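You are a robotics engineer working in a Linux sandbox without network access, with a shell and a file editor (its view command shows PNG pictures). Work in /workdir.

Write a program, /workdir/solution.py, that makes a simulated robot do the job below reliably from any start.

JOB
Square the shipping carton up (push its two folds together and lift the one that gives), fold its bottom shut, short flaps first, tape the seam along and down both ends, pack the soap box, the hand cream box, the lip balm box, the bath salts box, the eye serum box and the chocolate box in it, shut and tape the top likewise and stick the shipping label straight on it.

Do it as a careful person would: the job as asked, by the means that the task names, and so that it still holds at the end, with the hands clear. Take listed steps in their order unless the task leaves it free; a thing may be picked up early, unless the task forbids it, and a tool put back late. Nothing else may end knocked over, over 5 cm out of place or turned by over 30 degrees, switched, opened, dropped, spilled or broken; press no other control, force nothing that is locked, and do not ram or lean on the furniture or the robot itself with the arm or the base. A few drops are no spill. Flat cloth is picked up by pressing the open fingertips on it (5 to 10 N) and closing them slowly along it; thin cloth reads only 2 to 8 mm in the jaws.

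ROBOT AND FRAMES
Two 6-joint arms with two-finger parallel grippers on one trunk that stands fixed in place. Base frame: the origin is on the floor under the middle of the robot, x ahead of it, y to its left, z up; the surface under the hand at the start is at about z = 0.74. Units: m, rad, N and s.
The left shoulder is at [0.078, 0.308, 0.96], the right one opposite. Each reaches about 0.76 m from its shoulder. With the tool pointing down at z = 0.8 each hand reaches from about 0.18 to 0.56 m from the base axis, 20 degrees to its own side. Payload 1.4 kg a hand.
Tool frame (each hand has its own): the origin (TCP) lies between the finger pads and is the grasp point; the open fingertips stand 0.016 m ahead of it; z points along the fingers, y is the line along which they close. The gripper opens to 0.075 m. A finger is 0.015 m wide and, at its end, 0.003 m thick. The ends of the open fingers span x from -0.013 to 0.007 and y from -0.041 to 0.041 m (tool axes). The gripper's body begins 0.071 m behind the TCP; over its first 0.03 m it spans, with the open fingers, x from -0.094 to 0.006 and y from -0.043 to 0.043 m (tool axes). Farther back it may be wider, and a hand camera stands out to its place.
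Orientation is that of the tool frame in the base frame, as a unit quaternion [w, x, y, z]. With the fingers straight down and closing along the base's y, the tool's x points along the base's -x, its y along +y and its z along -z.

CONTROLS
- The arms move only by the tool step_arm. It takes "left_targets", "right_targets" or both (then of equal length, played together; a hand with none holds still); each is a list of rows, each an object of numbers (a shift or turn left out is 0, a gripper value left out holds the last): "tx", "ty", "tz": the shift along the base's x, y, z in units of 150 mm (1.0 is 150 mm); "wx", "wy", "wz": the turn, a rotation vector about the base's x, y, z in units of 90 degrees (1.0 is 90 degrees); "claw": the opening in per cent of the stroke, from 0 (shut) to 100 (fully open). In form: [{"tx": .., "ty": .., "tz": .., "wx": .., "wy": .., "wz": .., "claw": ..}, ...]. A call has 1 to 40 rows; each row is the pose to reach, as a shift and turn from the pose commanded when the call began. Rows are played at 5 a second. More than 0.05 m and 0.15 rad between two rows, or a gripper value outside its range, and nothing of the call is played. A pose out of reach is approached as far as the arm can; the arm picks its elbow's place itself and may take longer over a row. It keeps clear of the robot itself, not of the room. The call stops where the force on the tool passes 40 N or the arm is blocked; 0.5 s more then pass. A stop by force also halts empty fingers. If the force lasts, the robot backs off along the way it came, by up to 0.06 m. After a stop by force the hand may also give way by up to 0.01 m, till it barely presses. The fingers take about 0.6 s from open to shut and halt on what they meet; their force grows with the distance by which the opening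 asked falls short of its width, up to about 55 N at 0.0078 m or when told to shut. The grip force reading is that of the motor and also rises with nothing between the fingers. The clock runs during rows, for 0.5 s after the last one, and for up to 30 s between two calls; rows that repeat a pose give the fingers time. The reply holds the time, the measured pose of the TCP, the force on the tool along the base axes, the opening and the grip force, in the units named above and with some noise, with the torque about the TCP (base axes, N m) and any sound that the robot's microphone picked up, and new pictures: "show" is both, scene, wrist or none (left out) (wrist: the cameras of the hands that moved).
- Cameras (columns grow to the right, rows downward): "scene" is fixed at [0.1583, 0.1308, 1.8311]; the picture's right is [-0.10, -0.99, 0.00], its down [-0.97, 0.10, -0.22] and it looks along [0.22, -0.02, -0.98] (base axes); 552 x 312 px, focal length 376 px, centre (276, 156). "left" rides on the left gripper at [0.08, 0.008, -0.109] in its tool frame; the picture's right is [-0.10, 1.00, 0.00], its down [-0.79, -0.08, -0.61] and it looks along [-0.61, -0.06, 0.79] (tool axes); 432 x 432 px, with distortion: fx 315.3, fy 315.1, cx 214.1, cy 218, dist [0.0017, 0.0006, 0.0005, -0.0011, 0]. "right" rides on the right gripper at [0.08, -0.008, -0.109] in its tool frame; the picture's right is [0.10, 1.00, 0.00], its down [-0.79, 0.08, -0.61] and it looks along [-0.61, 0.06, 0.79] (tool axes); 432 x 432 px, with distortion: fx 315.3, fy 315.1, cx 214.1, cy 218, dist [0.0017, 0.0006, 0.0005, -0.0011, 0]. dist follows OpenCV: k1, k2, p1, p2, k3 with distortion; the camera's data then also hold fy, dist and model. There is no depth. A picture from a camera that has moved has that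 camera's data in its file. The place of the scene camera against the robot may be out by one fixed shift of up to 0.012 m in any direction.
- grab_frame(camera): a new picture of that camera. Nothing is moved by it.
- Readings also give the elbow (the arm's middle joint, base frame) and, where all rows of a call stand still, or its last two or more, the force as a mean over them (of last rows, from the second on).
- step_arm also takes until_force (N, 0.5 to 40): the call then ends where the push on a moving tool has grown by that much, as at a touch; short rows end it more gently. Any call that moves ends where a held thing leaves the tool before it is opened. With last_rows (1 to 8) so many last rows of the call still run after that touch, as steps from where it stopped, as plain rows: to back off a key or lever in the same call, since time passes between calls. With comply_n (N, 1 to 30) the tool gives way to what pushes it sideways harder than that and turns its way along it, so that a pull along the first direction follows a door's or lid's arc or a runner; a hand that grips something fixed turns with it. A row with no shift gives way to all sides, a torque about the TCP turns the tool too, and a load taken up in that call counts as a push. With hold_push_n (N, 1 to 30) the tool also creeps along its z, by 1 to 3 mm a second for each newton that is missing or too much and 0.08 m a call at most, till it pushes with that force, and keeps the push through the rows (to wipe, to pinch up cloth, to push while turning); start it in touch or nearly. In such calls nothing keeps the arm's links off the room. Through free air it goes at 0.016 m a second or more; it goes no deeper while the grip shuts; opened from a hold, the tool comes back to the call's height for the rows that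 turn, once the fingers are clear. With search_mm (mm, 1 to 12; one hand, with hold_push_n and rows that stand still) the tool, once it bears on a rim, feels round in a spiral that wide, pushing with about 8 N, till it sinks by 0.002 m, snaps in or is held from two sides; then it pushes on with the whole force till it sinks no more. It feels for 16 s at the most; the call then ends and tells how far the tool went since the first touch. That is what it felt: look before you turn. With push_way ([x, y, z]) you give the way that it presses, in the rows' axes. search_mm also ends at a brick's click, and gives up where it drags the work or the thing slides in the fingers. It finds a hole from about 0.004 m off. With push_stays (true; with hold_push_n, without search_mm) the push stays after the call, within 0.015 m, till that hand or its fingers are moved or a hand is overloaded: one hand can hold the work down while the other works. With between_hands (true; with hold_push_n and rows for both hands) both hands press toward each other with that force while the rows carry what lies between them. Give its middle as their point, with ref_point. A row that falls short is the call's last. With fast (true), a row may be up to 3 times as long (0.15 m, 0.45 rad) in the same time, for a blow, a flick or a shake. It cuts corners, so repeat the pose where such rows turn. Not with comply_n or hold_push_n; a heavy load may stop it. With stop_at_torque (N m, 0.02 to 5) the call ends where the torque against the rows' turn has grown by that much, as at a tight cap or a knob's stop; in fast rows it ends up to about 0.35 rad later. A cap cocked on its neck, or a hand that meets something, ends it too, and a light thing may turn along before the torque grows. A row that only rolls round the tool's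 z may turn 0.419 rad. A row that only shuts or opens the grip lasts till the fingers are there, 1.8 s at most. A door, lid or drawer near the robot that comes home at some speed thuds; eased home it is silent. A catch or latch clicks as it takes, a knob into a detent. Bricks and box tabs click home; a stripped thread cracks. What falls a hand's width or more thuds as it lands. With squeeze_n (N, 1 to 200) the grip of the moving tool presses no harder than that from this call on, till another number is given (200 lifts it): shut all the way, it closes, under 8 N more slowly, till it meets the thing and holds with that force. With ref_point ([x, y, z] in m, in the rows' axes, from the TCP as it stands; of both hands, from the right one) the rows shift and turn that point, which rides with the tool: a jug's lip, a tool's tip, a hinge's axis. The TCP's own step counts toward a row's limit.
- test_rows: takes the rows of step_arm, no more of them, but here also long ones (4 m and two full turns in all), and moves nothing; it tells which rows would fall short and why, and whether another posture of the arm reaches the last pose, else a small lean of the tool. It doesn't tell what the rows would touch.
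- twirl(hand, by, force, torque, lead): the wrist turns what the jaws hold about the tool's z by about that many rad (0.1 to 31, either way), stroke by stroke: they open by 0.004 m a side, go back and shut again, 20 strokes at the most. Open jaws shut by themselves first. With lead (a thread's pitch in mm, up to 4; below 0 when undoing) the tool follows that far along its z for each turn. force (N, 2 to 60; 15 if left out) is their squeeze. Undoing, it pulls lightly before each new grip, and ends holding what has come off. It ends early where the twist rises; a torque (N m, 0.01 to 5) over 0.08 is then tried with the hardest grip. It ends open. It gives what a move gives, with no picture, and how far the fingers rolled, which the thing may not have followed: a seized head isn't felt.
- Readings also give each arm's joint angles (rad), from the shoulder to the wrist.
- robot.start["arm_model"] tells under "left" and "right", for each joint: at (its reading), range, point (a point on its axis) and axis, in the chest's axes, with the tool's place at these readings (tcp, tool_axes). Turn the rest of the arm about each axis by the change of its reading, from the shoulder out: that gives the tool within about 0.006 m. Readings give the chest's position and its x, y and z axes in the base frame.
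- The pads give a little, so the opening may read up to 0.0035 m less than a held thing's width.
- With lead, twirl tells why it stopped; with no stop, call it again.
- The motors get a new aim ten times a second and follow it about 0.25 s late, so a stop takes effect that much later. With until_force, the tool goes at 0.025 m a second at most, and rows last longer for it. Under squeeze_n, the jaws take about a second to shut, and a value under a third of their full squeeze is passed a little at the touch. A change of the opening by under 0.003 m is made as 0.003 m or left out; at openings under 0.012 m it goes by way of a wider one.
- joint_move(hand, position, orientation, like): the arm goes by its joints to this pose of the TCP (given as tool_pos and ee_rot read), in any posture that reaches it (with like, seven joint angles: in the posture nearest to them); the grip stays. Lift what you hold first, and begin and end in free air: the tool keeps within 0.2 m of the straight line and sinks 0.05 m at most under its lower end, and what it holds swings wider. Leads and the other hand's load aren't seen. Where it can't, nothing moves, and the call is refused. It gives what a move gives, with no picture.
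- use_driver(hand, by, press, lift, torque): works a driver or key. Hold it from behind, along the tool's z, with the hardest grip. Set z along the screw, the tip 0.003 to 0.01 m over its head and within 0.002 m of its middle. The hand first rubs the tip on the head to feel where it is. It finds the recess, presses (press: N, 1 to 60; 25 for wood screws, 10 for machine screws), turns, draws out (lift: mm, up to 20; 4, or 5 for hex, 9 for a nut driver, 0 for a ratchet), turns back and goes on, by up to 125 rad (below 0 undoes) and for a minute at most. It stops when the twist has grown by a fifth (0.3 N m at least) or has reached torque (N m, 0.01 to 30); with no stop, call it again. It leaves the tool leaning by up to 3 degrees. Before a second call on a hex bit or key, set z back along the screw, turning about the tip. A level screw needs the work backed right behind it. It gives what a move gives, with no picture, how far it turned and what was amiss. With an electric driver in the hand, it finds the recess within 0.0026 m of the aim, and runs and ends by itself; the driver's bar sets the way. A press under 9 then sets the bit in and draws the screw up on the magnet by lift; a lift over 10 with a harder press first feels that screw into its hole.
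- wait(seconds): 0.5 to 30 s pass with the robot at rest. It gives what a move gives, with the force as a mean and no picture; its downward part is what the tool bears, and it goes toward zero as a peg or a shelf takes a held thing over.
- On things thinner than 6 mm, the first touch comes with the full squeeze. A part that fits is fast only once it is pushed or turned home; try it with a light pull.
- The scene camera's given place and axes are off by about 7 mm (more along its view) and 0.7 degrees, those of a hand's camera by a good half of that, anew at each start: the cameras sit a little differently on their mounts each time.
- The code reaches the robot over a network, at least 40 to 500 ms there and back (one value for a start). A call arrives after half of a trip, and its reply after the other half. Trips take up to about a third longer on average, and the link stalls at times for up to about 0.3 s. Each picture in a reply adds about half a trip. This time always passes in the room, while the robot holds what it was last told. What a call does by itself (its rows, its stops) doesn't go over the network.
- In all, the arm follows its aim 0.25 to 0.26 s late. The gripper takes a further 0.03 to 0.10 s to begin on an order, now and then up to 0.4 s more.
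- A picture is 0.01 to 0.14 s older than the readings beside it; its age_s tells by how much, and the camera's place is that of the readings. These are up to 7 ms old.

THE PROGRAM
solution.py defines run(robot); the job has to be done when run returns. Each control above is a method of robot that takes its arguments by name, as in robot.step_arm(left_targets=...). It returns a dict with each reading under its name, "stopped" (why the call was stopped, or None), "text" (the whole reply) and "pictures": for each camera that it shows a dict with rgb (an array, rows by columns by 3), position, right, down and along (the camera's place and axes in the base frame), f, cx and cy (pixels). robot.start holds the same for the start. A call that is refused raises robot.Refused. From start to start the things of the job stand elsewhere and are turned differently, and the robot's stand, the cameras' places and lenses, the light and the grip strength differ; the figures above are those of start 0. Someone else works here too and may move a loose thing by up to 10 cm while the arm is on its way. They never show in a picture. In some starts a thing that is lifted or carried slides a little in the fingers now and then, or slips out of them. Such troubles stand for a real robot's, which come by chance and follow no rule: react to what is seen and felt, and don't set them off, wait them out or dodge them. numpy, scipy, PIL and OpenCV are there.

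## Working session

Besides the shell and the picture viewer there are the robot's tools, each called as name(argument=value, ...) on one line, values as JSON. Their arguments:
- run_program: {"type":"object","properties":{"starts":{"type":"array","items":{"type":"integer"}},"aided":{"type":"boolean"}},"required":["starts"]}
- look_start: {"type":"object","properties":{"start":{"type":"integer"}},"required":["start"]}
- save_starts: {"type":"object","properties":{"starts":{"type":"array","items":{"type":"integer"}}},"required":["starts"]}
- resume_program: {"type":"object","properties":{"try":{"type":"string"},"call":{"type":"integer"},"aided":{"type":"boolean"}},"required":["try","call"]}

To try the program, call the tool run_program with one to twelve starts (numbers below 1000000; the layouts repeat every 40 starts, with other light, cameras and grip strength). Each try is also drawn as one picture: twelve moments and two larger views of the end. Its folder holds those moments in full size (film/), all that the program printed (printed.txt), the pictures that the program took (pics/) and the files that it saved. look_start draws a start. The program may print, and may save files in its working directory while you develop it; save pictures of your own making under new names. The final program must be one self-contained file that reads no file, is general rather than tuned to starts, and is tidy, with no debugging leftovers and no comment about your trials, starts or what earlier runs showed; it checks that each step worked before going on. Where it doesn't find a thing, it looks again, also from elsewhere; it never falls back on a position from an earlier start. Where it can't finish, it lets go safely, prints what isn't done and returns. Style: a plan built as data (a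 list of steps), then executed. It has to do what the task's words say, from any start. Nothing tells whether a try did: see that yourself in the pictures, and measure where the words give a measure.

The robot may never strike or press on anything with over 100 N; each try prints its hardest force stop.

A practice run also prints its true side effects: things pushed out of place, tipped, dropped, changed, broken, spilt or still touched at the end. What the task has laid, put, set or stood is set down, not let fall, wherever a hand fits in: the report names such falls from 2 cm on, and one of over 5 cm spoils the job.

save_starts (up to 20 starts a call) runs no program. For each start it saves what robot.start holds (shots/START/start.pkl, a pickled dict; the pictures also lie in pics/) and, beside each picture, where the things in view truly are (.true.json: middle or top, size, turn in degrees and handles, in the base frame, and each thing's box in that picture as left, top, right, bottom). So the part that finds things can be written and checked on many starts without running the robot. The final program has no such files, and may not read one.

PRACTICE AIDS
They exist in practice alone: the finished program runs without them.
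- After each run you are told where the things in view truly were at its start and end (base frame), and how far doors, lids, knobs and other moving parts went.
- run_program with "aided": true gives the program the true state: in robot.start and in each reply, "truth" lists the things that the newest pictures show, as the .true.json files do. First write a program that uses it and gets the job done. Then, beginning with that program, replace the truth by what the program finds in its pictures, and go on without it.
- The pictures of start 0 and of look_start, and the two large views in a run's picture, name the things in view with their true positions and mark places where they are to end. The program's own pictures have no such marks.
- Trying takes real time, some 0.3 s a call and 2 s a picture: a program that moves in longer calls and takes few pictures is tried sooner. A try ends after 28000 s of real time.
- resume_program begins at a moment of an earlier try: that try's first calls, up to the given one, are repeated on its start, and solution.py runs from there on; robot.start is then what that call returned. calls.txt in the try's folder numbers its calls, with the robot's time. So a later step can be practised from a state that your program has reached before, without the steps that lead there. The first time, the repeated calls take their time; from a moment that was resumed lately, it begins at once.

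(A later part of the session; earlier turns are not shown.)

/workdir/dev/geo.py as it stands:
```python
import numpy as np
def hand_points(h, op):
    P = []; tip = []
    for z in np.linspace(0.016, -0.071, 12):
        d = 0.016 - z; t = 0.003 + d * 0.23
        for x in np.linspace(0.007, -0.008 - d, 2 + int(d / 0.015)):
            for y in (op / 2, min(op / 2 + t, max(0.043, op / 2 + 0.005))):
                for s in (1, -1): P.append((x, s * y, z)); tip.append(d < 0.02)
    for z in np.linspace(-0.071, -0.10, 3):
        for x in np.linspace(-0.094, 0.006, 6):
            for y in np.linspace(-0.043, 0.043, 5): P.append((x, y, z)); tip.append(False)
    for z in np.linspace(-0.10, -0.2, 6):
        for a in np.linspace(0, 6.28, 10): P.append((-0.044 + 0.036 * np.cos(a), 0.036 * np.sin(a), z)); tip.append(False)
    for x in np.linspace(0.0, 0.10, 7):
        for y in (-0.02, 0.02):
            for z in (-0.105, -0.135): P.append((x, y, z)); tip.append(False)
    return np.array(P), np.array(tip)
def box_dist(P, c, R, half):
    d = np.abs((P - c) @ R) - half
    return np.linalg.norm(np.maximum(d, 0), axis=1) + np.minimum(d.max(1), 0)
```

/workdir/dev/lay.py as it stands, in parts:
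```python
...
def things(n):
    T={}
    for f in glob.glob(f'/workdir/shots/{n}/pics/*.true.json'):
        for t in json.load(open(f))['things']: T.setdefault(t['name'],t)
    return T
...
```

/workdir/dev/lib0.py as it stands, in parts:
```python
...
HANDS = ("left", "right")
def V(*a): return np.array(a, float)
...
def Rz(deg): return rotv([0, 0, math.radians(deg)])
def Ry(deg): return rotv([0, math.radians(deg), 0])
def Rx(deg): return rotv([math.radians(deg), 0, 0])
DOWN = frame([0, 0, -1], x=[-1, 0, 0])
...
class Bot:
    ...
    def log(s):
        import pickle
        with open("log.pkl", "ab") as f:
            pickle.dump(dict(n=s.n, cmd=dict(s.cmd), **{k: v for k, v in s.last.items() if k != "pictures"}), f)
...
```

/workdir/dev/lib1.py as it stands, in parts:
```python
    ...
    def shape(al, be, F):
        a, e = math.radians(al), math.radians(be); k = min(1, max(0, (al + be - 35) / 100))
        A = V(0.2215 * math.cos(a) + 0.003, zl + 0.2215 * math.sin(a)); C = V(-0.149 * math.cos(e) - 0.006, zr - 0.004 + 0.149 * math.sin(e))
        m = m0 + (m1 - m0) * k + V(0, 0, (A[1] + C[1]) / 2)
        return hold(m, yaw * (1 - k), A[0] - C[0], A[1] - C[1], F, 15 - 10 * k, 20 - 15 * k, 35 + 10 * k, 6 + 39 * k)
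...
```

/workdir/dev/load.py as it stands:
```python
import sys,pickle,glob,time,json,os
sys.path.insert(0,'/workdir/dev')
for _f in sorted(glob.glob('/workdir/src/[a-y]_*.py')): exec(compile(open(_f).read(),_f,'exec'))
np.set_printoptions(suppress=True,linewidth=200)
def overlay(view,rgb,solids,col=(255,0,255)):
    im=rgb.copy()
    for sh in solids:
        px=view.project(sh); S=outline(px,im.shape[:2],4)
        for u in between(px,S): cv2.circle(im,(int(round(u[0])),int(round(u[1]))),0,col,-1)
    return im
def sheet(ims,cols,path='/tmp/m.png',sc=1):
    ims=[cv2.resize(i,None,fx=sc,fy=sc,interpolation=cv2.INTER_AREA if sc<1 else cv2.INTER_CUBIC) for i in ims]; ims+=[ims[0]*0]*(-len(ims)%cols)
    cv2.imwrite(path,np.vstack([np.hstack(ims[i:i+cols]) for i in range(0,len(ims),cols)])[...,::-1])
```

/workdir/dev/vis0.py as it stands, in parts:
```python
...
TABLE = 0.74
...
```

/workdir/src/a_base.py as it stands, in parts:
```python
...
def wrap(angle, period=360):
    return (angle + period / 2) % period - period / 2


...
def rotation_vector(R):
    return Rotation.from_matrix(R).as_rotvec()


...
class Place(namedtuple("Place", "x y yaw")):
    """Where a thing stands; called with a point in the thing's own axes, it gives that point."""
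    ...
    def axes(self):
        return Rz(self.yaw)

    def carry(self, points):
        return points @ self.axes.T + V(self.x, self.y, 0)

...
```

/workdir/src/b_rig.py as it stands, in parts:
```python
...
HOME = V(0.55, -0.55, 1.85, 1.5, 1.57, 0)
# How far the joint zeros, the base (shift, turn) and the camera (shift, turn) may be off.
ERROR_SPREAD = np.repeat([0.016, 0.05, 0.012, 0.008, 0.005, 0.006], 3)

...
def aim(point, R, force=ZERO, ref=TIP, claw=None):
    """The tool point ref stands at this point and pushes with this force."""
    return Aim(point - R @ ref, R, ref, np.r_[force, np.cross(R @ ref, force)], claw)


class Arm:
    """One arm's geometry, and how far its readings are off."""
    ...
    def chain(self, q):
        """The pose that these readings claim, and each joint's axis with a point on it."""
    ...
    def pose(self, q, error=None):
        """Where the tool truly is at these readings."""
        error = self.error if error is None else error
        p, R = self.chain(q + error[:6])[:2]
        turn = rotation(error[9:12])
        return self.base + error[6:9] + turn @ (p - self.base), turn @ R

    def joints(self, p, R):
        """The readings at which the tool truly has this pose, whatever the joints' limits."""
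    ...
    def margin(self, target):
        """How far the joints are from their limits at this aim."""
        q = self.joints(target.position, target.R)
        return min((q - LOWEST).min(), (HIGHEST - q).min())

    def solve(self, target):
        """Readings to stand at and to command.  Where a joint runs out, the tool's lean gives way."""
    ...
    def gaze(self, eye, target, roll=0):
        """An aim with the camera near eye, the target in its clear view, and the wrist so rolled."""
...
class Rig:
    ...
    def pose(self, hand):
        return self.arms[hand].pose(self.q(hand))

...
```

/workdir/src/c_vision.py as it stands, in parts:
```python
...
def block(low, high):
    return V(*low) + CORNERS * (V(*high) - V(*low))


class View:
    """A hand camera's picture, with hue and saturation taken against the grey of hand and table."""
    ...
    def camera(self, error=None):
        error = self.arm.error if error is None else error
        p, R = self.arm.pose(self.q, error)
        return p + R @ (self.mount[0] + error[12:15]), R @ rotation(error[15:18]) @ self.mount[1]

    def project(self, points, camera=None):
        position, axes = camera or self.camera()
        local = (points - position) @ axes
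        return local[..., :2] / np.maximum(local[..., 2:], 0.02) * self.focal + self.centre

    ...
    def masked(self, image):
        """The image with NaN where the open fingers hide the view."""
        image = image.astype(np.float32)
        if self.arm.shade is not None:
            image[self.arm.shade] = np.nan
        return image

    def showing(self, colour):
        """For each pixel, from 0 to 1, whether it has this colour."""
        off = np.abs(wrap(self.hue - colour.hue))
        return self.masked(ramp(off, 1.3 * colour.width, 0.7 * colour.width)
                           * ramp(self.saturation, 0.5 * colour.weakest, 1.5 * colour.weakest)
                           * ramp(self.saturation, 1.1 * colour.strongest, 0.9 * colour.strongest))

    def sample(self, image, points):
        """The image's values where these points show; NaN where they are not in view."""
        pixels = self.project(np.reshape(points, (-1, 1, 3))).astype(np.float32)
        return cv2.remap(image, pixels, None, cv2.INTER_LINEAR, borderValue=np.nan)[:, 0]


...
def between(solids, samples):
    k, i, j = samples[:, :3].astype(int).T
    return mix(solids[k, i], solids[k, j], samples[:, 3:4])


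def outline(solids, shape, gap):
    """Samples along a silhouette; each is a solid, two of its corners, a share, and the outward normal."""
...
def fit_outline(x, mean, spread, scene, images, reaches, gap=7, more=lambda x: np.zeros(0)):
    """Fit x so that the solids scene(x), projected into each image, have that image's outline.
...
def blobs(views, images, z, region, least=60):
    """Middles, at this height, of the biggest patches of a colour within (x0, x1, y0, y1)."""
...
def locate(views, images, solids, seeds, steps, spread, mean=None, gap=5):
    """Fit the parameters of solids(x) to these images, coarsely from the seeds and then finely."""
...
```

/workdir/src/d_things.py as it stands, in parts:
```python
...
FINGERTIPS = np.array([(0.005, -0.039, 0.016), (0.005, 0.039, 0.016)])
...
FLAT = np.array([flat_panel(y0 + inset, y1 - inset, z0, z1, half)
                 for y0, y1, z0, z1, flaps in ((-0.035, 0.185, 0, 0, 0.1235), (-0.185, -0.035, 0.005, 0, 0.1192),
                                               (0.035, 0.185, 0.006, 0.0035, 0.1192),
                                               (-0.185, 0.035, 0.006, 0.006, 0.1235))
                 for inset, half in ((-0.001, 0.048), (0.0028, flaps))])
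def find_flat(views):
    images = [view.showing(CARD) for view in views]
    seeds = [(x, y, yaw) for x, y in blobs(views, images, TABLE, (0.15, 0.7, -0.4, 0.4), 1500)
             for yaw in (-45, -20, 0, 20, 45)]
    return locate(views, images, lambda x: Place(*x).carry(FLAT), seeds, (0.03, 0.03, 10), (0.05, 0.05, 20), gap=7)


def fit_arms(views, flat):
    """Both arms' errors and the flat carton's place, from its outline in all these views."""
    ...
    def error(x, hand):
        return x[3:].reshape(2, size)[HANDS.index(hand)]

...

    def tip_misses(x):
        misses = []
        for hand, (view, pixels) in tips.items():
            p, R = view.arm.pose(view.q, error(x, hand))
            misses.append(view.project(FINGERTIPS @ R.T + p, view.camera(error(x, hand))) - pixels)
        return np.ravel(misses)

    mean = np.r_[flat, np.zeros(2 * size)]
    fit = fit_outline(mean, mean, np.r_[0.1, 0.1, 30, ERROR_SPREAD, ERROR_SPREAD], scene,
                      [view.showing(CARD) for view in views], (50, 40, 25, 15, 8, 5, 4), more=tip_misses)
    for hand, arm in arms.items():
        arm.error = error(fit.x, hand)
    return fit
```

```bash
cd /workdir/src; python3 - <<'EOF'
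s=open('d_things.py').read()
s=s.replace('''    def tip_misses(x):
        misses = []
        for hand, (view, pixels) in tips.items():
            p, R = view.arm.pose(view.q, error(x, hand))
            misses.append(view.project(FINGERTIPS @ R.T + p, view.camera(error(x, hand))) - pixels)
        return np.ravel(misses)
''','''    def other_misses(x):
        """The fingertips have to show where they do, and straight ahead the TCP is about where it is read."""
        misses = []
        for hand, (view, pixels) in tips.items():
            arm = arms[hand]
            p, R = arm.pose(view.q, error(x, hand))
            misses += list(view.project(FINGERTIPS @ R.T + p, view.camera(error(x, hand))) - pixels)
            misses.append((arm.pose(AHEAD, error(x, hand))[0] - arm.chain(AHEAD)[0]) / 0.002)
        return np.concatenate(misses)
''').replace("more=tip_misses","more=other_misses")
open('d_things.py','w').write(s)
s=open('b_rig.py').read()
s=s.replace("# How far the joint zeros","AHEAD = V(0, 0.15, 1.8, 1.19, 1.57, 0)\n# How far the joint zeros").replace("0.016, 0.05, 0.012, 0.008","0.014, 0.05, 0.015, 0.006")
open('b_rig.py','w').write(s)
EOF
cat > /tmp/t.py <<'EOF'
exec(open('/workdir/dev/load.py').read()); from lay import things
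import geo
print(Arm('left').pose(AHEAD)[0])
rng=np.random.default_rng(0); a=Arm('left'); D=pickle.load(open(f'/workdir/runs/059_start0/views.pkl','rb'))['views']; v=View(D[0]['pic'],a,D[0]['q'],D[0]['pose']); shade=pickle.load(open('/tmp/cal.pkl','rb'))[0]['left'][1]
spread=np.r_[0.1,0.1,30,ERROR_SPREAD]
def info(q,c):
    v.q=q; px=v.project(Place(*c).carry(FLAT)); S=outline(px,(432,432),7); u=between(px,S).astype(int); S=S[~shade[u[:,1],u[:,0]]]
    f=lambda x,e=np.zeros(6):(between(v.project(Place(*x[:3]).carry(FLAT),v.camera(x[3:]+np.r_[np.zeros(12),e])),S)*S[:,4:]).sum(1)
    x=np.r_[c,np.zeros(18)]; r=f(x); J=np.stack([(f(x+1e-3*w)-r)*1e3 for w in np.diag(spread)],1); N=np.stack([(f(x,1e-3*w)-r)*1e3 for w in np.diag([0.0005]*3+[0.0015]*3)],1)
    return J.T@np.linalg.solve(np.eye(len(r))*2+N@N.T,J)
def jac(f):
    x=np.zeros(18); r=f(x); return np.c_[np.zeros((len(r),3)),np.stack([(f(1e-3*w)-r)*1e3 for w in np.diag(ERROR_SPREAD)],1)]
v.q=HOME
def oth(e): p,R=a.pose(HOME,e); return np.r_[v.project(FINGERTIPS@R.T+p,v.camera(e)).ravel(),a.pose(AHEAD,e)[0]/0.002]
J=jac(oth); H0=np.eye(21)+0.5*J.T@J
W=[a.solve(aim(V(*p),R))[0] for p,R in (((0.45,0.2,0.74),Ry(-15)@Rx(-35)@DOWN),((0.42,0.1,0.92),Ry(-25)@Rx(-45)@DOWN),((0.38,0.05,0.78),Rz(90)@DOWN),((0.6,0.35,0.76),Ry(-25)@DOWN),((0.3,0.45,0.76),DOWN),((0.42,0.15,0.85),Ry(-180)@Rx(-128)@Rz(90)@DOWN))]
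G=np.vstack([jac(lambda e:np.r_[a.pose(q,e)[0],0.1*rotation_vector(a.pose(q,e)[1]@a.pose(q)[1].T)]) for q in W])
cs=[(0.38,0.1,15),(0.52,0.07,0),(0.43,-0.04,-13)]; cand=[]
for _ in range(420):
    eye=V(*np.round([rng.uniform(0.2,0.48),rng.uniform(0.14,0.5),rng.uniform(1.02,1.25)],2)); roll=int(rng.choice([-100,-70,-35,0,35,70,100])); qs=[]
    for c in cs:
        t=a.gaze(eye,V(c[0],c[1],TABLE),roll); q=a.joints(t.position,t.R); P=np.vstack([geo.hand_points('left',0.075)[0]@t.R.T+t.position,a.chain(q)[3][2:]])
        if P[:,2].min()<0.92 or P[:,1].min()<0.07 or P[:,0].max()>0.56 or ((P[:,0]<0.22)&(P[:,2]<0.97)).any() or a.margin(t)<0.02: break
        qs.append(q)
    else: cand.append((eye,roll,[info(q,c) for q,c in zip(qs,cs)],qs[0]))
print(len(cand)); base=[H0+info(HOME,c) for c in cs]
cost=lambda sel:np.mean([np.sqrt(np.trace(G@np.linalg.solve(base[k]+sum(cand[i][2][k] for i in sel),G.T))/len(W)) for k in range(3)])*1000
for n in (3,4,5,6,8):
    sel=list(range(n))
    for _ in range(3):
        for j in range(n): sel[j]=min(range(len(cand)),key=lambda i:cost(sel[:j]+[i]+sel[j+1:]))
    print(n,round(cost(sel),2))
    if n in(5,6):
        for i in sel: print('   ',cand[i][0],cand[i][1],cand[i][3].round(2))
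EOF
python3 /tmp/t.py
```

```text
[0.32569405 0.29986749 0.94575808]
65
3 5.53
4 5.49
5 5.46
    [0.44 0.32 1.04] -100 [ 0.2   0.24  1.62  1.26  1.25 -1.75]
    [0.2  0.19 1.21] -100 [ 1.49 -0.73  2.19  1.4   2.25 -1.75]
    [0.28 0.35 1.1 ] 35 [-0.61  0.32  1.93  1.4   0.72  0.61]
    [0.24 0.43 1.08] -100 [-0.25 -0.52  2.1   1.32  1.1  -1.75]
    [0.33 0.18 1.09] 35 [0.14 0.51 1.35 1.39 1.16 0.61]
6 5.44
    [0.2  0.19 1.21] -100 [ 1.49 -0.73  2.19  1.4   2.25 -1.75]
    [0.44 0.32 1.04] -100 [ 0.2   0.24  1.62  1.26  1.25 -1.75]
    [0.28 0.35 1.1 ] 35 [-0.61  0.32  1.93  1.4   0.72  0.61]
    [0.24 0.43 1.08] -100 [-0.25 -0.52  2.1   1.32  1.1  -1.75]
    [0.33 0.18 1.09] 35 [0.14 0.51 1.35 1.39 1.16 0.61]
    [0.44 0.32 1.04] -100 [ 0.2   0.24  1.62  1.26  1.25 -1.75]
8 5.4
```

```bash
cd /workdir; python3 - <<'EOF'
s=open('/tmp/t.py').read()
s=s.replace("cs=[(0.38","""for i,q in enumerate(W):
    d=a.pose(q)[0]-V(0.44,0.05,0); G[6*i,0]=-0.1; G[6*i+1,1]=-0.1; G[6*i,2]=d[1]*math.radians(30); G[6*i+1,2]=-d[0]*math.radians(30); G[6*i+5,2]=-0.1*math.radians(30)
cs=[(0.38""").replace("range(420)","range(900)").replace("/len(W)) for k in range(3)])*1000","/len(W)) for k in range(3)])*1000").replace("def info(q,c):","def info(q,c):\n    T=np.eye(21); T[0,2]=-(c[1]-0.05)*math.radians(30)/0.1; T[1,2]=(c[0]-0.44)*math.radians(30)/0.1\n    return T.T@info0(q,c)@T\ndef info0(q,c):")
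open('/tmp/t.py','w').write(s)
EOF
python3 /tmp/t.py
```

```text
[0.32569405 0.29986749 0.94575808]
137
3 2.29
4 2.07
5 1.93
    [0.45 0.35 1.03] -100 [ 0.1   0.36  1.46  1.39  1.18 -1.75]
    [0.2  0.19 1.21] -100 [ 1.49 -0.73  2.19  1.4   2.25 -1.75]
    [0.24 0.43 1.08] -100 [-0.25 -0.52  2.1   1.32  1.1  -1.75]
    [0.46 0.35 1.1 ] 100 [-0.45  0.46  1.61  1.47  0.8   1.75]
    [0.3  0.28 1.08] 35 [-0.28  0.34  1.81  1.23  0.83  0.61]
6 1.83
    [0.28 0.35 1.1 ] 35 [-0.61  0.32  1.93  1.4   0.72  0.61]
    [0.2  0.19 1.21] -100 [ 1.49 -0.73  2.19  1.4   2.25 -1.75]
    [0.46 0.35 1.1 ] 100 [-0.45  0.46  1.61  1.47  0.8   1.75]
    [0.28 0.42 1.02] -100 [-0.2  -0.39  2.24  1.08  1.03 -1.75]
    [0.45 0.25 1.06] -100 [ 0.41  0.26  1.59  1.24  1.43 -1.75]
    [0.31 0.16 1.08] 70 [0.05 0.14 1.94 0.97 1.09 1.22]
8 1.69
```

```bash
cd /workdir; cat > /tmp/t.py <<'EOF'
exec(open('/workdir/dev/load.py').read()); from lay import things
out={}
for st in (13,0,5,19,27,31):
    D=pickle.load(open(f'/workdir/runs/059_start{st}/views.pkl','rb'))['views']; arms={h:Arm(h) for h in HANDS}
    vs=[View(v['pic'],arms[v['h']],v['q'],v['pose']) for v in D]; t=things(st)['shipping carton']; c=V(*t['centre'])+Rz(t['yaw']+90)@V(0,-0.075,0)
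    f=find_flat(vs[:2]); g=fit_arms(vs,f.x); print(st,'truth',c[:2].round(3),t['yaw']+90,'fit',g.x[:3].round(3),round(g.share,2))
    T=things(st)
    for v in D:
        for t in v['truth']: T.setdefault(t['name'],t)
    out[st]=(vs,[v['pic']['rgb'] for v in D],T)
    print({k:(T[k]['centre'],T[k]['yaw'],T[k]['size'],T[k]['tilt']) for k in T if 'gun' in k or 'leaflet' in k})
pickle.dump(out,open('/tmp/cal.pkl','wb'))
from collections import defaultdict
S=defaultdict(list); ims=[]
for st,(vs,rgbs,T) in out.items():
    for v,rgb in zip(vs,rgbs):
        for k,t in T.items():
            if k.endswith('box'): w,h,l=t['size']; P=np.array([V(*t['centre'])+Rz(t['yaw'])@V(s*w*0.4,u*l*0.4,h/2) for s in(-1,1) for u in (-1,0,1)])
            elif 'gun' in k: P=np.array([V(*t['centre'])+Rz(t['yaw'])@V(x,-0.018,0.01) for x in (-0.13,-0.1,-0.07)])
            else: continue
            a=np.array([v.sample(v.masked(im),P) for im in (v.hue,v.saturation,v.light)])
            if not np.isnan(a).any(): S[k].append(np.median(a,1))
        t=T.get('blue tape gun')
        if t:
            u=v.project(V(*t['centre']))
            if 100<u[0]<332 and 60<u[1]<170 and v.arm.name=='right' and len(ims)<4: x,y=u.astype(int); ims.append(np.pad(rgb,((150,150),(150,150),(0,0)))[y+50:y+250,x+50:x+250])
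for k,a in S.items(): print(k,len(a),np.percentile(a,[10,50,90],axis=0).T.round(2).tolist())
sheet(ims,4,sc=2)
EOF
python3 /tmp/t.py
```

```text
13 truth [0.485 0.035] 0.0 fit [ 0.485  0.035 -0.124] 0.99
{'blue tape gun': ([0.509, -0.253, 0.769], 5.0, [0.307, 0.125, 0.058], 0)}
0 truth [0.383 0.099] 15.0 fit [ 0.382  0.098 14.677] 0.96
{'blue tape gun': ([0.428, -0.223, 0.769], -1.0, [0.307, 0.125, 0.058], 0)}
5 truth [0.526 0.071] 4.0 fit [0.525 0.072 4.342] 0.98
{'blue tape gun': ([0.51, -0.211, 0.769], 11.0, [0.307, 0.125, 0.058], 0)}
19 truth [0.385 0.035] 0.0 fit [0.385 0.038 0.085] 0.98
{'blue tape gun': ([0.409, -0.253, 0.769], 5.0, [0.307, 0.125, 0.058], 0)}
27 truth [ 0.42  -0.017] -13.0 fit [  0.421  -0.017 -12.84 ] 0.99
{'blue tape gun': ([0.474, -0.299, 0.769], 4.0, [0.307, 0.125, 0.058], 0)}
31 truth [ 0.492 -0.004] 1.0 fit [ 0.493 -0.004  0.448] 0.98
{'blue tape gun': ([0.533, -0.272, 0.769], 7.0, [0.307, 0.125, 0.058], 0)}
soap box 33 [[5.19, 14.24, 21.69], [0.08, 0.12, 0.19], [189.41, 216.49, 235.66]]
lip balm box 64 [[-85.01, -83.06, -80.21], [0.38, 0.55, 0.66], [152.41, 171.95, 193.77]]
bath salts box 45 [[58.72, 61.02, 67.13], [0.22, 0.29, 0.36], [154.12, 181.68, 205.23]]
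eye serum box 64 [[136.4, 140.67, 144.08], [0.19, 0.26, 0.34], [147.37, 171.39, 194.16]]
chocolate box 47 [[2.44, 4.67, 7.36], [0.42, 0.62, 0.8], [114.77, 128.16, 164.56]]
blue tape gun 32 [[132.09, 134.04, 138.28], [0.37, 0.44, 0.54], [93.66, 107.44, 124.93]]
hand cream box 21 [[-133.27, -131.53, -130.06], [0.19, 0.23, 0.3], [152.79, 173.65, 200.55]]Traceback (most recent call last):
  File "/tmp/t.py", line 28, in <module>
    sheet(ims,4,sc=2)
    ~~~~~^^^^^^^^^^^^
  File "<string>", line 12, in sheet
IndexError: list index out of range
```

View /tmp/m.png

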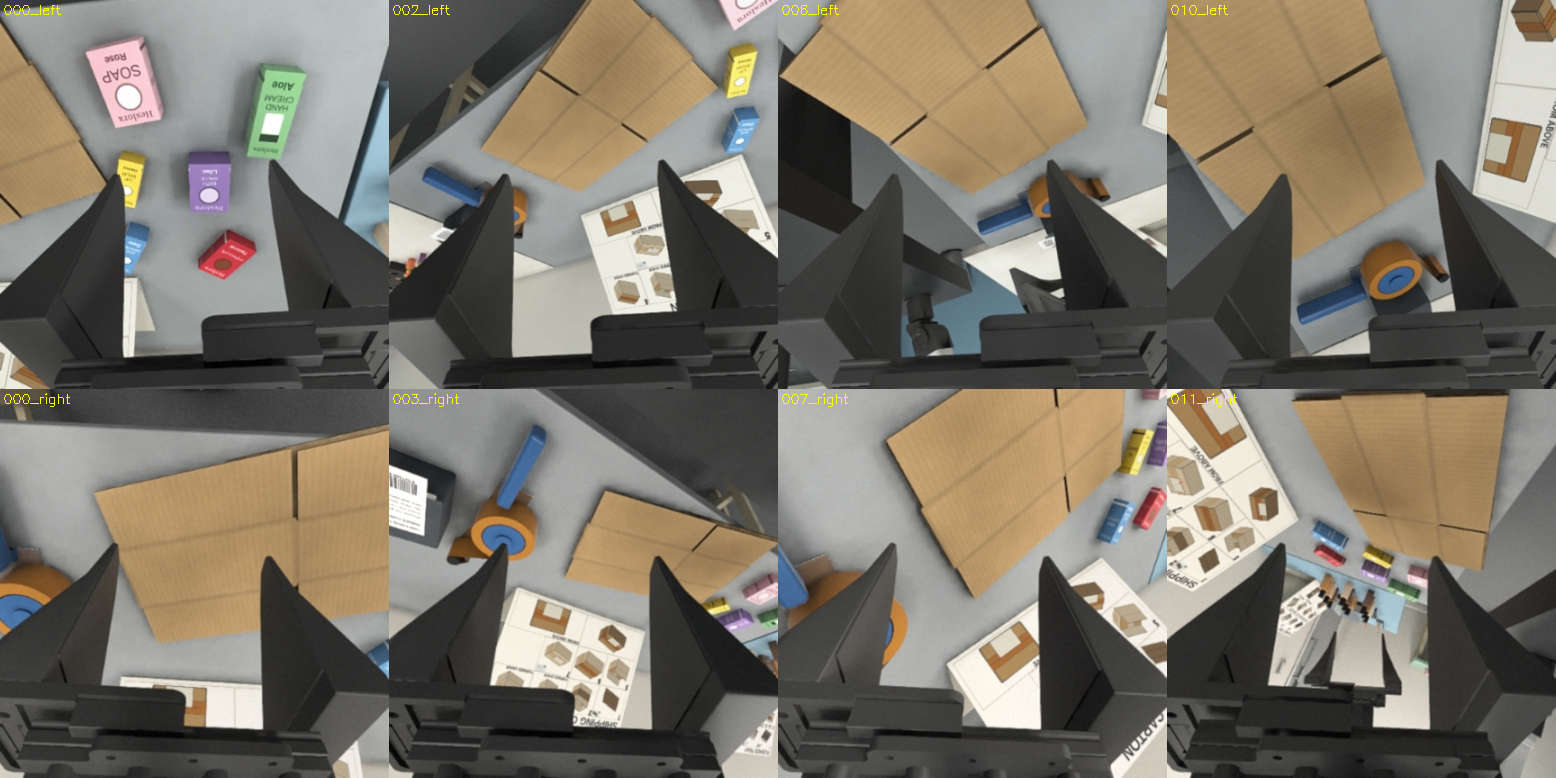

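```bash
cd /workdir; cat >> src/d_things.py <<'EOF'
Box = namedtuple("Box", "name length width height colour")
BOXES = [Box("soap box", 0.078, 0.052, 0.028, Colour(11, 24, 0.075, 0.45)),
         Box("hand cream box", 0.095, 0.040, 0.030, Colour(-131, 20, 0.13, 2)),
         Box("lip balm box", 0.072, 0.030, 0.024, Colour(-83, 11, 0.3, 2)),
         Box("bath salts box", 0.075, 0.050, 0.032, Colour(61, 20, 0.13, 2)),
         Box("eye serum box", 0.085, 0.032, 0.032, Colour(139, 18, 0.14, 2)),
         Box("chocolate box", 0.085, 0.054, 0.022, Colour(5, 16, 0.36, 3))]


def box_solid(box):
    return block((-box.length / 2, -box.width / 2, 0), (box.length / 2, box.width / 2, box.height))


def find_box(views, box, region, floor=TABLE):
    """Place of a box that lies flat within (x0, x1, y0, y1), with its length along its own x."""
    images = [view.showing(box.colour) for view in views]
    solid = box_solid(box)[None] + floor * UP
    seeds = [(x, y, yaw) for x, y in blobs(views, images, floor + 0.7 * box.height, region)
             for yaw in range(-75, 91, 15)]
    return locate(views, images, lambda x: Place(*x).carry(solid), seeds, (0.008, 0.008, 8), (0.02, 0.02, 20), gap=4)


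EOF
cat > /tmp/t.py <<'EOF'
exec(open('/workdir/dev/load.py').read())
out=pickle.load(open('/tmp/cal.pkl','rb')); ims=[]
BLUE=Colour(134,18,0.22,2)
def gun(x): 
    a=np.arange(8)*math.pi/4
    return np.array([block((x[0],x[2]-x[3],x[4]-x[5]),(x[1],x[2]+x[3],x[4]+x[5])),np.c_[x[6]+x[8]*np.cos(a),x[7]+x[8]*np.sin(a),np.full(8,x[9])]])
x0=V(-0.153,-0.035,-0.018,0.012,0.769,0.012,0.033,0.007,0.035,0.797)
for st,(vs,rgbs,T) in out.items():
    t=T['blue tape gun']; P=Place(*t['centre'][:2],t['yaw']); own=[(v,r) for v,r in zip(vs,rgbs)]
    f=fit_outline(x0,x0,np.full(10,0.01),lambda x:[v.project(P.carry(gun(x))) for v,r in own],[v.showing(BLUE) for v,r in own],(10,8,5,4,3),4); print(st,f.x.round(4),round(f.share,2),f.count)
    best=sorted(own,key=lambda o:-np.nansum(o[0].showing(BLUE)[:230]))[0]; ims.append(overlay(best[0],best[1],[P.carry(gun(f.x))])[:300])
    L=[v for v in vs if v.arm.name=='left'][:7]; s=''
    for b in BOXES:
        f=find_box(L,b,(0.15,0.75,0.05,0.62)); t=T[b.name]
        s+=f" | {((f.x[:2]-t['centre'][:2])*1000).round(0)} {wrap(f.x[2]-t['yaw']-90,180):.0f} {f.share:.2f} {f.count}" if f.x is not None else ' | none'
    print(s)
sheet(ims,3,sc=1.2)
EOF
python3 /tmp/t.py
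```

```text
13 [-0.1525 -0.0255 -0.0179  0.0097  0.7664  0.0152  0.0344  0.0108  0.0369  0.7914] 0.94 811
 | [230.  93.] 11 0.00 0 | [-25.  26.] 68 1.00 2 | [-0.  0.] -3 0.87 60 | none | [ 1. -2.] -0 0.74 31 | [13. 11.] -23 1.00 6
0 [-0.1515 -0.0252 -0.018   0.0099  0.7676  0.0148  0.0347  0.0106  0.0363  0.7919] 0.93 754
 | none | none | [ 33. -13.] 13 1.00 2 | none | [ 5. 44.] 80 0.00 0 | none
5 [-0.1514 -0.0248 -0.0169  0.0098  0.7677  0.0154  0.0359  0.0119  0.0371  0.7909] 0.95 829
 | [20.  5.] 2 0.81 21 | none | [-1.  1.] 1 0.96 65 | none | [-2.  6.] -1 0.75 57 | none
19 [-0.1506 -0.0237 -0.0137  0.0099  0.767   0.0162  0.0364  0.015   0.0361  0.7922] 0.89 518
 | [0. 3.] -0 0.63 53 | none | [-13.   5.] -0 1.00 7 | none | none | none
27 [-0.1488 -0.0246 -0.0155  0.0067  0.768   0.0175  0.0362  0.0117  0.0354  0.7913] 0.94 537
 | [1. 0.] -1 0.81 100 | none | [ 1. -0.] 0 1.00 36 | none | [ 1. -0.] 0 1.01 72 | [ 19. -34.] -84 0.67 4
31 [-0.1522 -0.023  -0.0177  0.0097  0.766   0.0154  0.0368  0.0105  0.037   0.7915] 0.93 984
 | [ 1. -1.] -0 0.88 120 | [ 30. -12.] 13 0.00 0 | [3. 1.] -0 1.00 27 | none | [-3. -9.] 15 0.69 25 | none
```

View /tmp/m.png

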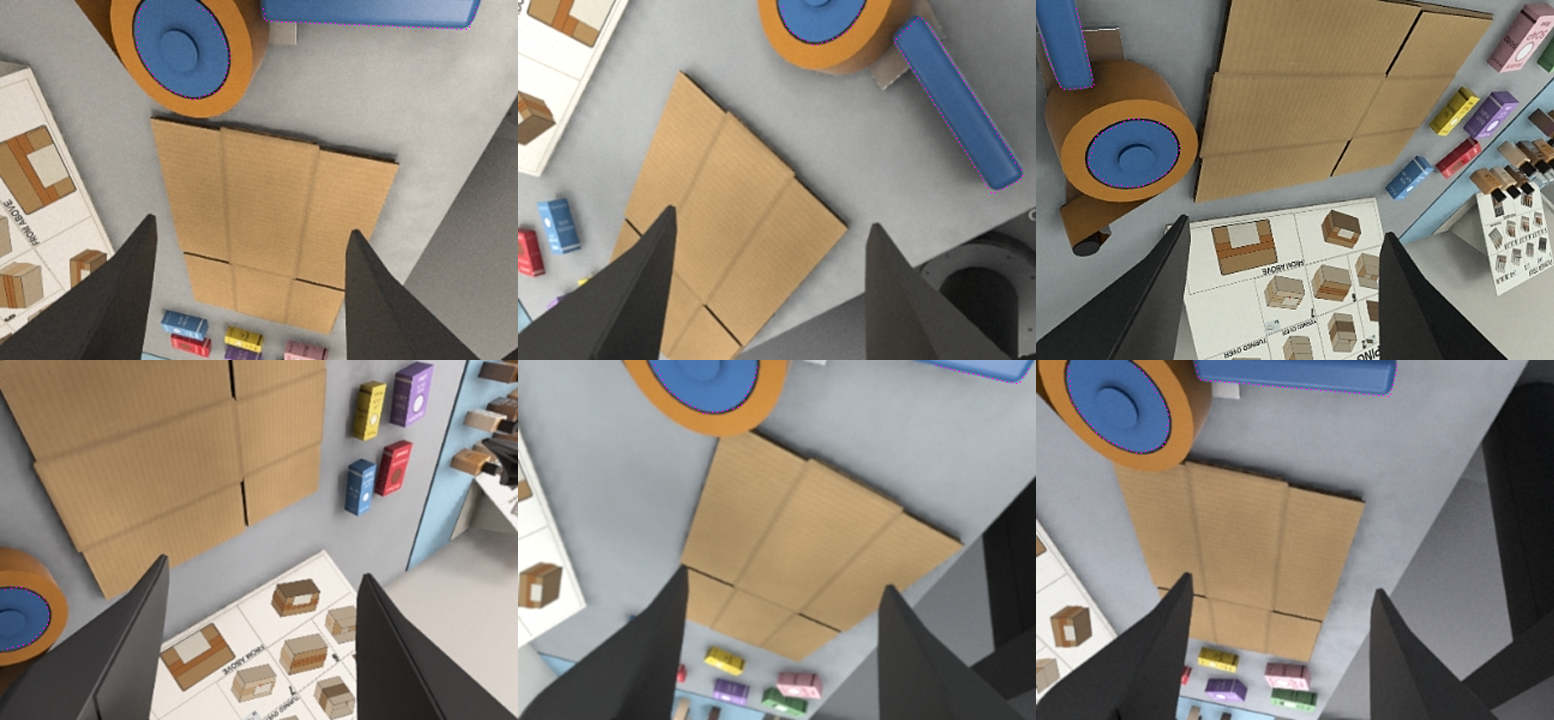

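```bash
cd /workdir; cat >> src/d_things.py <<'EOF'
def disc(x, y, radius, z):
    angles = np.arange(8) * math.pi / 4
    return np.c_[x + radius * np.cos(angles), y + radius * np.sin(angles), np.full(8, z)]


# The tape gun in its own axes, as it lies on its side: x runs from the butt to the roller.
GUN_BLUE = Colour(134, 18, 0.22, 2)
GUN_LEVEL = 0.767
GUN_HANDLE, GUN_HUB = block((-0.152, -0.028, 0.7515), (-0.025, -0.008, 0.7825)), disc(0.035, 0.011, 0.0368, 0.7914)


def find_gun(views, region):
    images = [view.showing(GUN_BLUE) for view in views]
    solids = np.array([GUN_HANDLE, GUN_HUB])
    seeds = [(*(V(x, y, 0) - Rz(yaw) @ solid.mean(0))[:2], yaw) for x, y in blobs(views, images, 0.785, region, 300)
             for solid in solids for yaw in range(-90, 61, 10)]
    return locate(views, images, lambda x: Place(*x).carry(solids), seeds, (0.01, 0.01, 5), (0.02, 0.02, 20))


EOF
cat > dev/all40.py <<'EOF'
exec(open('/workdir/dev/load.py').read()); from lay import things
LAY={}
for n in range(40):
    S=pickle.load(open(f'/workdir/shots/{n}/start.pkl','rb')); T=things(n); vs=[]
    for h in HANDS:
        w,x,y,z=S[h+'_ee_rot']; vs.append(View(S['pictures'][h],Arm(h),np.delete(S[h+'_joint angles'],2),(V(*S[h+'_tool_pos']),Rotation.from_quat([x,y,z,w]).as_matrix())))
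    sv=View(S['pictures']['scene'],Arm('left'),HOME,Arm('left').pose(HOME)); 
    lab=sv.light>100; from numpy import median
    logs=np.log(cv2.GaussianBlur(S['pictures']['scene']['rgb'].astype(np.float32),(0,0),0.6)+6); ch=logs[...,::2]-logs[...,1:2]
    G=np.array([(x,y,TABLE) for x in np.arange(0.3,0.6,0.02) for y in np.arange(-0.4,0.5,0.02)]); u=sv.project(G).astype(int); u=u[(u>=0).all(1)&(u[:,0]<ch.shape[1])&(u[:,1]<ch.shape[0])]; c=ch[u[:,1],u[:,0]]; c=c[(sv.light[u[:,1],u[:,0]]>90)]
    g=c[np.argmax([(np.linalg.norm(c-k,axis=1)<0.04).sum()*(k[0]-k[1]<0.3) for k in c])]; ch=ch-g; sv.saturation=np.linalg.norm(ch,axis=-1); sv.hue=np.degrees(np.arctan2(ch[...,1],ch[...,0]))
    sv.arm.shade=(sv.light<70)|((sv.light>200)&(sv.saturation<0.1))
    d={}
    if 'shipping carton' in T: t=T['shipping carton']; c=V(*t['centre'])+Rz(t['yaw']+90)@V(0,-0.075,0); d['flat']=Place(c[0],c[1],t['yaw']+90)
    else: d['flat']=Place(*find_flat([sv]).x)
    if 'blue tape gun' in T: t=T['blue tape gun']; d['gun']=Place(*t['centre'][:2],t['yaw'])
    else:
        im=[sv.showing(GUN_BLUE)]; so=np.array([GUN_HANDLE,GUN_HUB]); seeds=[(x,y,a) for x in np.arange(0.32,0.58,0.015) for y in d['flat'].y-np.arange(0.24,0.38,0.012) for a in (-8,2,12)]
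        f=locate([sv],im,lambda x:Place(*x).carry(so),seeds,(0.01,0.01,5),(0.02,0.02,10),gap=3); d['gun']=Place(*f.x)
    d['boxes']={b.name:Place(*T[b.name]['centre'][:2],wrap(T[b.name]['yaw']+90,180)) for b in BOXES}
    t=T.get('shipping label'); d['label']=Place(*t['centre'][:2],t['yaw']+90) if t else Place(d['gun'].x-0.04,d['gun'].y-0.17,0)
    LAY[n]={k:(tuple(v) if k!='boxes' else {a:tuple(b) for a,b in v.items()}) for k,v in d.items()}
pickle.dump(LAY,open('/workdir/dev/lay.pkl','wb'))
EOF
python3 dev/all40.py; cat >> dev/load.py <<'EOF'
def layouts():
    L=pickle.load(open('/workdir/dev/lay.pkl','rb'))
    return {n:{k:(Place(*v) if k!='boxes' else {a:Place(*b) for a,b in v.items()}) for k,v in d.items()} for n,d in L.items()}
EOF
cat > /tmp/t.py <<'EOF'
exec(open('/workdir/dev/load.py').read()); import geo
P0=geo.hand_points('left',0)[0]; ims=[]
for n,d in layouts().items():
    c=d['flat']; g=d['gun']; out=[]
    for xo in (-0.035,-0.02,0,0.02):
        R=c.axes@Ry(-15)@Rx(-35)@DOWN; P=(P0-TIP)@R.T+c(xo,0.186+0.012,0.744)
        l=min(geo.box_dist(P,d['boxes'][b.name](0,0,TABLE+b.height/2),d['boxes'][b.name].axes,V(b.length,b.width,b.height)/2).min() for b in BOXES)
        R=c.axes@Ry(-20)@Rx(6)@DOWN; P=(P0-TIP)@R.T+c(xo,-0.186-0.012,0.744)
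        r=min(np.maximum(np.linalg.norm(P[:,:2]-g(0.035,0.011)[:2],axis=1)-0.055,P[:,2]-0.798).min(),geo.box_dist(P,g(-0.088,-0.018,0.767),g.axes,V(0.064,0.012,0.016)).min())
        out.append(f'{l*1000:3.0f}/{r*1000:3.0f}')
    print(n,V(*c).round(2),V(*g).round(2),' '.join(out))
    im=np.full((200,330,3),255,np.uint8); px=lambda P:np.c_[165-P[:,1]*250,200-P[:,0]*250].astype(np.int32)
    def poly(P,col): cv2.fillConvexPoly(im,cv2.convexHull(px(P)),col)
    poly(c.carry(FLAT.reshape(-1,3)),(200,160,100)); poly(g.carry(GUN_HANDLE),(0,0,255)); poly(g.carry(disc(0.035,0.011,0.057,0)),(255,120,0)); poly(g.carry(np.vstack([disc(0.142,-0.049,0.012,0),disc(0.08,0,0.02,0)])),(90,60,0)); poly(d['label'].carry(block((-0.057,-0.05,0),(0.08,0.05,0))),(60,60,60))
    for b in BOXES: poly(d['boxes'][b.name].carry(box_solid(b)),(160,0,160))
    cv2.putText(im,str(n),(2,14),0,0.5,(0,0,0)); cv2.circle(im,tuple(px(np.array([[0.41,0.0,0]]))[0]),2,(0,0,0),-1); im[-1]=0; im[:,-1]=0; ims.append(im[10:180])
sheet(ims,5)
EOF
python3 /tmp/t.py
```

```text
0 [ 0.38  0.1  15.  ] [ 0.44 -0.21 -0.3 ]  17/ 35  14/ 28  12/ 28  10/ 21
1 [ 0.39  0.01 10.  ] [ 0.41 -0.25 12.  ]  20/-12  24/-14  23/-15  23/-18
2 [  0.36  -0.01 -26.  ] [ 0.47 -0.31 10.21]  15/127  22/118  31/107  27/ 98
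3 [ 0.4  -0.02  6.  ] [ 0.52 -0.27 13.32]  20/ 48  18/ 38  15/ 26  11/ 13
4 [  0.43   0.12 -31.18] [ 0.39 -0.18 -7.  ]  -7/ 64  -5/ 55  -5/ 42   2/ 28
5 [0.53 0.07 4.  ] [ 0.51 -0.21 11.  ]   8/ -2   6/ -4   2/ -6   1/ -7
6 [0.55 0.08 9.  ] [ 0.54 -0.21  6.  ]  15/  4  12/  1   8/  1   5/  2
7 [ 0.5   0.01 10.  ] [ 0.51 -0.31 -2.11]   1/ 28   0/ 21  18/ 21  24/ 21
8 [0.48 0.15 7.  ] [ 0.48 -0.11  0.  ]   3/-12   4/-13   4/-16   7/-17
9 [  0.49   0.07 -17.63] [ 0.48 -0.22  6.  ]  13/ 38  19/ 29  26/ 18  25/  8
10 [  0.35  -0.17 -39.3 ] [  0.15  -0.35 -60.  ]  -5/ -1  -5/ -2  -9/ -3  -8/ -6
11 [ 0.39  0.02 -1.  ] [ 0.49 -0.32 12.  ]  10/ 75   8/ 63   4/ 55   5/ 48
12 [ 0.5   0.16 15.  ] [  0.54  -0.12 -13.15]   3/ 15   1/ 13  -2/ 12  -3/  9
13 [0.48 0.04 0.  ] [ 0.51 -0.25  5.36]  13/ 19  22/ 14  24/  8  22/  2
14 [  0.39   0.1  -33.  ] [ 0.48 -0.17 17.  ]  12/127  15/116  15/103  15/ 92
15 [ 0.48 -0.07  3.  ] [ 0.44 -0.37 -0.35]  15/  6   4/  5   0/  3  -1/  4
16 [0.42 0.07 8.83] [ 0.38 -0.22 11.  ]  29/  1  28/  1  14/  4   2/ 10
17 [ 0.51 -0.09  6.  ] [ 0.48 -0.35 -7.86]  19/-15  19/-15  16/-18  14/-15
18 [  0.54   0.16 -11.59] [ 0.47 -0.21  5.  ] -12/ 55 -13/ 53 -14/ 52 -15/ 52
19 [0.38 0.04 0.  ] [ 0.41 -0.25  6.9 ]  13/ 18  22/ 10  24/  5  22/ -0
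20 [ 0.34 -0.01 18.  ] [ 0.42 -0.28  6.38]  19/ 15  17/ 11  12/ 10  11/  8
21 [ 0.48 -0.02  0.  ] [ 0.53 -0.28  4.96]  13/ 27  22/ 18  24/  8  22/ -2
22 [0.35 0.13 5.  ] [ 0.46 -0.18  2.41]  -6/ 64  -6/ 55  -6/ 51  -5/ 48
23 [ 0.48 -0.06  0.  ] [ 0.53 -0.35  5.41]  13/ 28  22/ 18  24/  9  22/  4
24 [  0.39   0.06 -37.  ] [ 0.39 -0.2  -4.  ]  41/ 85  48/ 80  53/ 68  51/ 52
25 [  0.41   0.04 -19.  ] [ 0.39 -0.25  4.44]  16/ 41  19/ 33  19/ 20  15/  9
26 [  0.38   0.14 -27.96] [ 0.4  -0.17 -2.  ]  30/104  29/ 92  39/ 72  39/ 55
27 [  0.42  -0.02 -13.  ] [ 0.48 -0.29  3.67]  24/ 66  23/ 55  23/ 41  20/ 28
28 [  0.35   0.18 -15.  ] [ 0.38 -0.14  5.  ]  29/ 62  27/ 55  23/ 45  19/ 33
29 [ 0.54  0.09 20.  ] [ 0.52 -0.19 -1.56]  11/ -6  12/  1  19/ 10  22/ 21
30 [0.48 0.08 0.  ] [ 0.43 -0.26 12.  ]  13/ 28  22/ 28  24/ 25  22/ 26
31 [ 0.49 -0.    1.  ] [ 0.55 -0.26  7.59]   0/ 28   8/ 18   3/  8   1/ -4
32 [0.5  0.14 6.  ] [ 0.54 -0.12 13.  ]  23/  8  23/ -2  10/-11   6/-14
33 [  0.41   0.01 -22.  ] [  0.47  -0.24 -10.83]  23/ 36  23/ 33  23/ 30  31/ 26
34 [ 0.37 -0.02 14.  ] [ 0.39 -0.35 13.25]   4/ 21   2/ 21  -1/ 21  -2/ 21
35 [  0.42   0.1  -26.11] [ 0.34 -0.18  5.  ]  15/ 24  15/ 16  18/  6  26/ -2
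36 [  0.37   0.14 -30.58] [ 0.45 -0.16 -1.44]  10/114   7/105  11/ 95  15/ 88
37 [  0.38   0.   -37.  ] [ 0.39 -0.36 12.  ]   0/161   4/146  11/126  19/106
38 [ 0.5   0.12 27.  ] [ 0.5  -0.18  0.  ]  25/  1  21/  8  19/ 17  19/ 23
39 [ 0.45 -0.02  0.26] [ 0.48 -0.32 -7.61]  22/ 35  28/ 28  23/ 22  23/ 18
```

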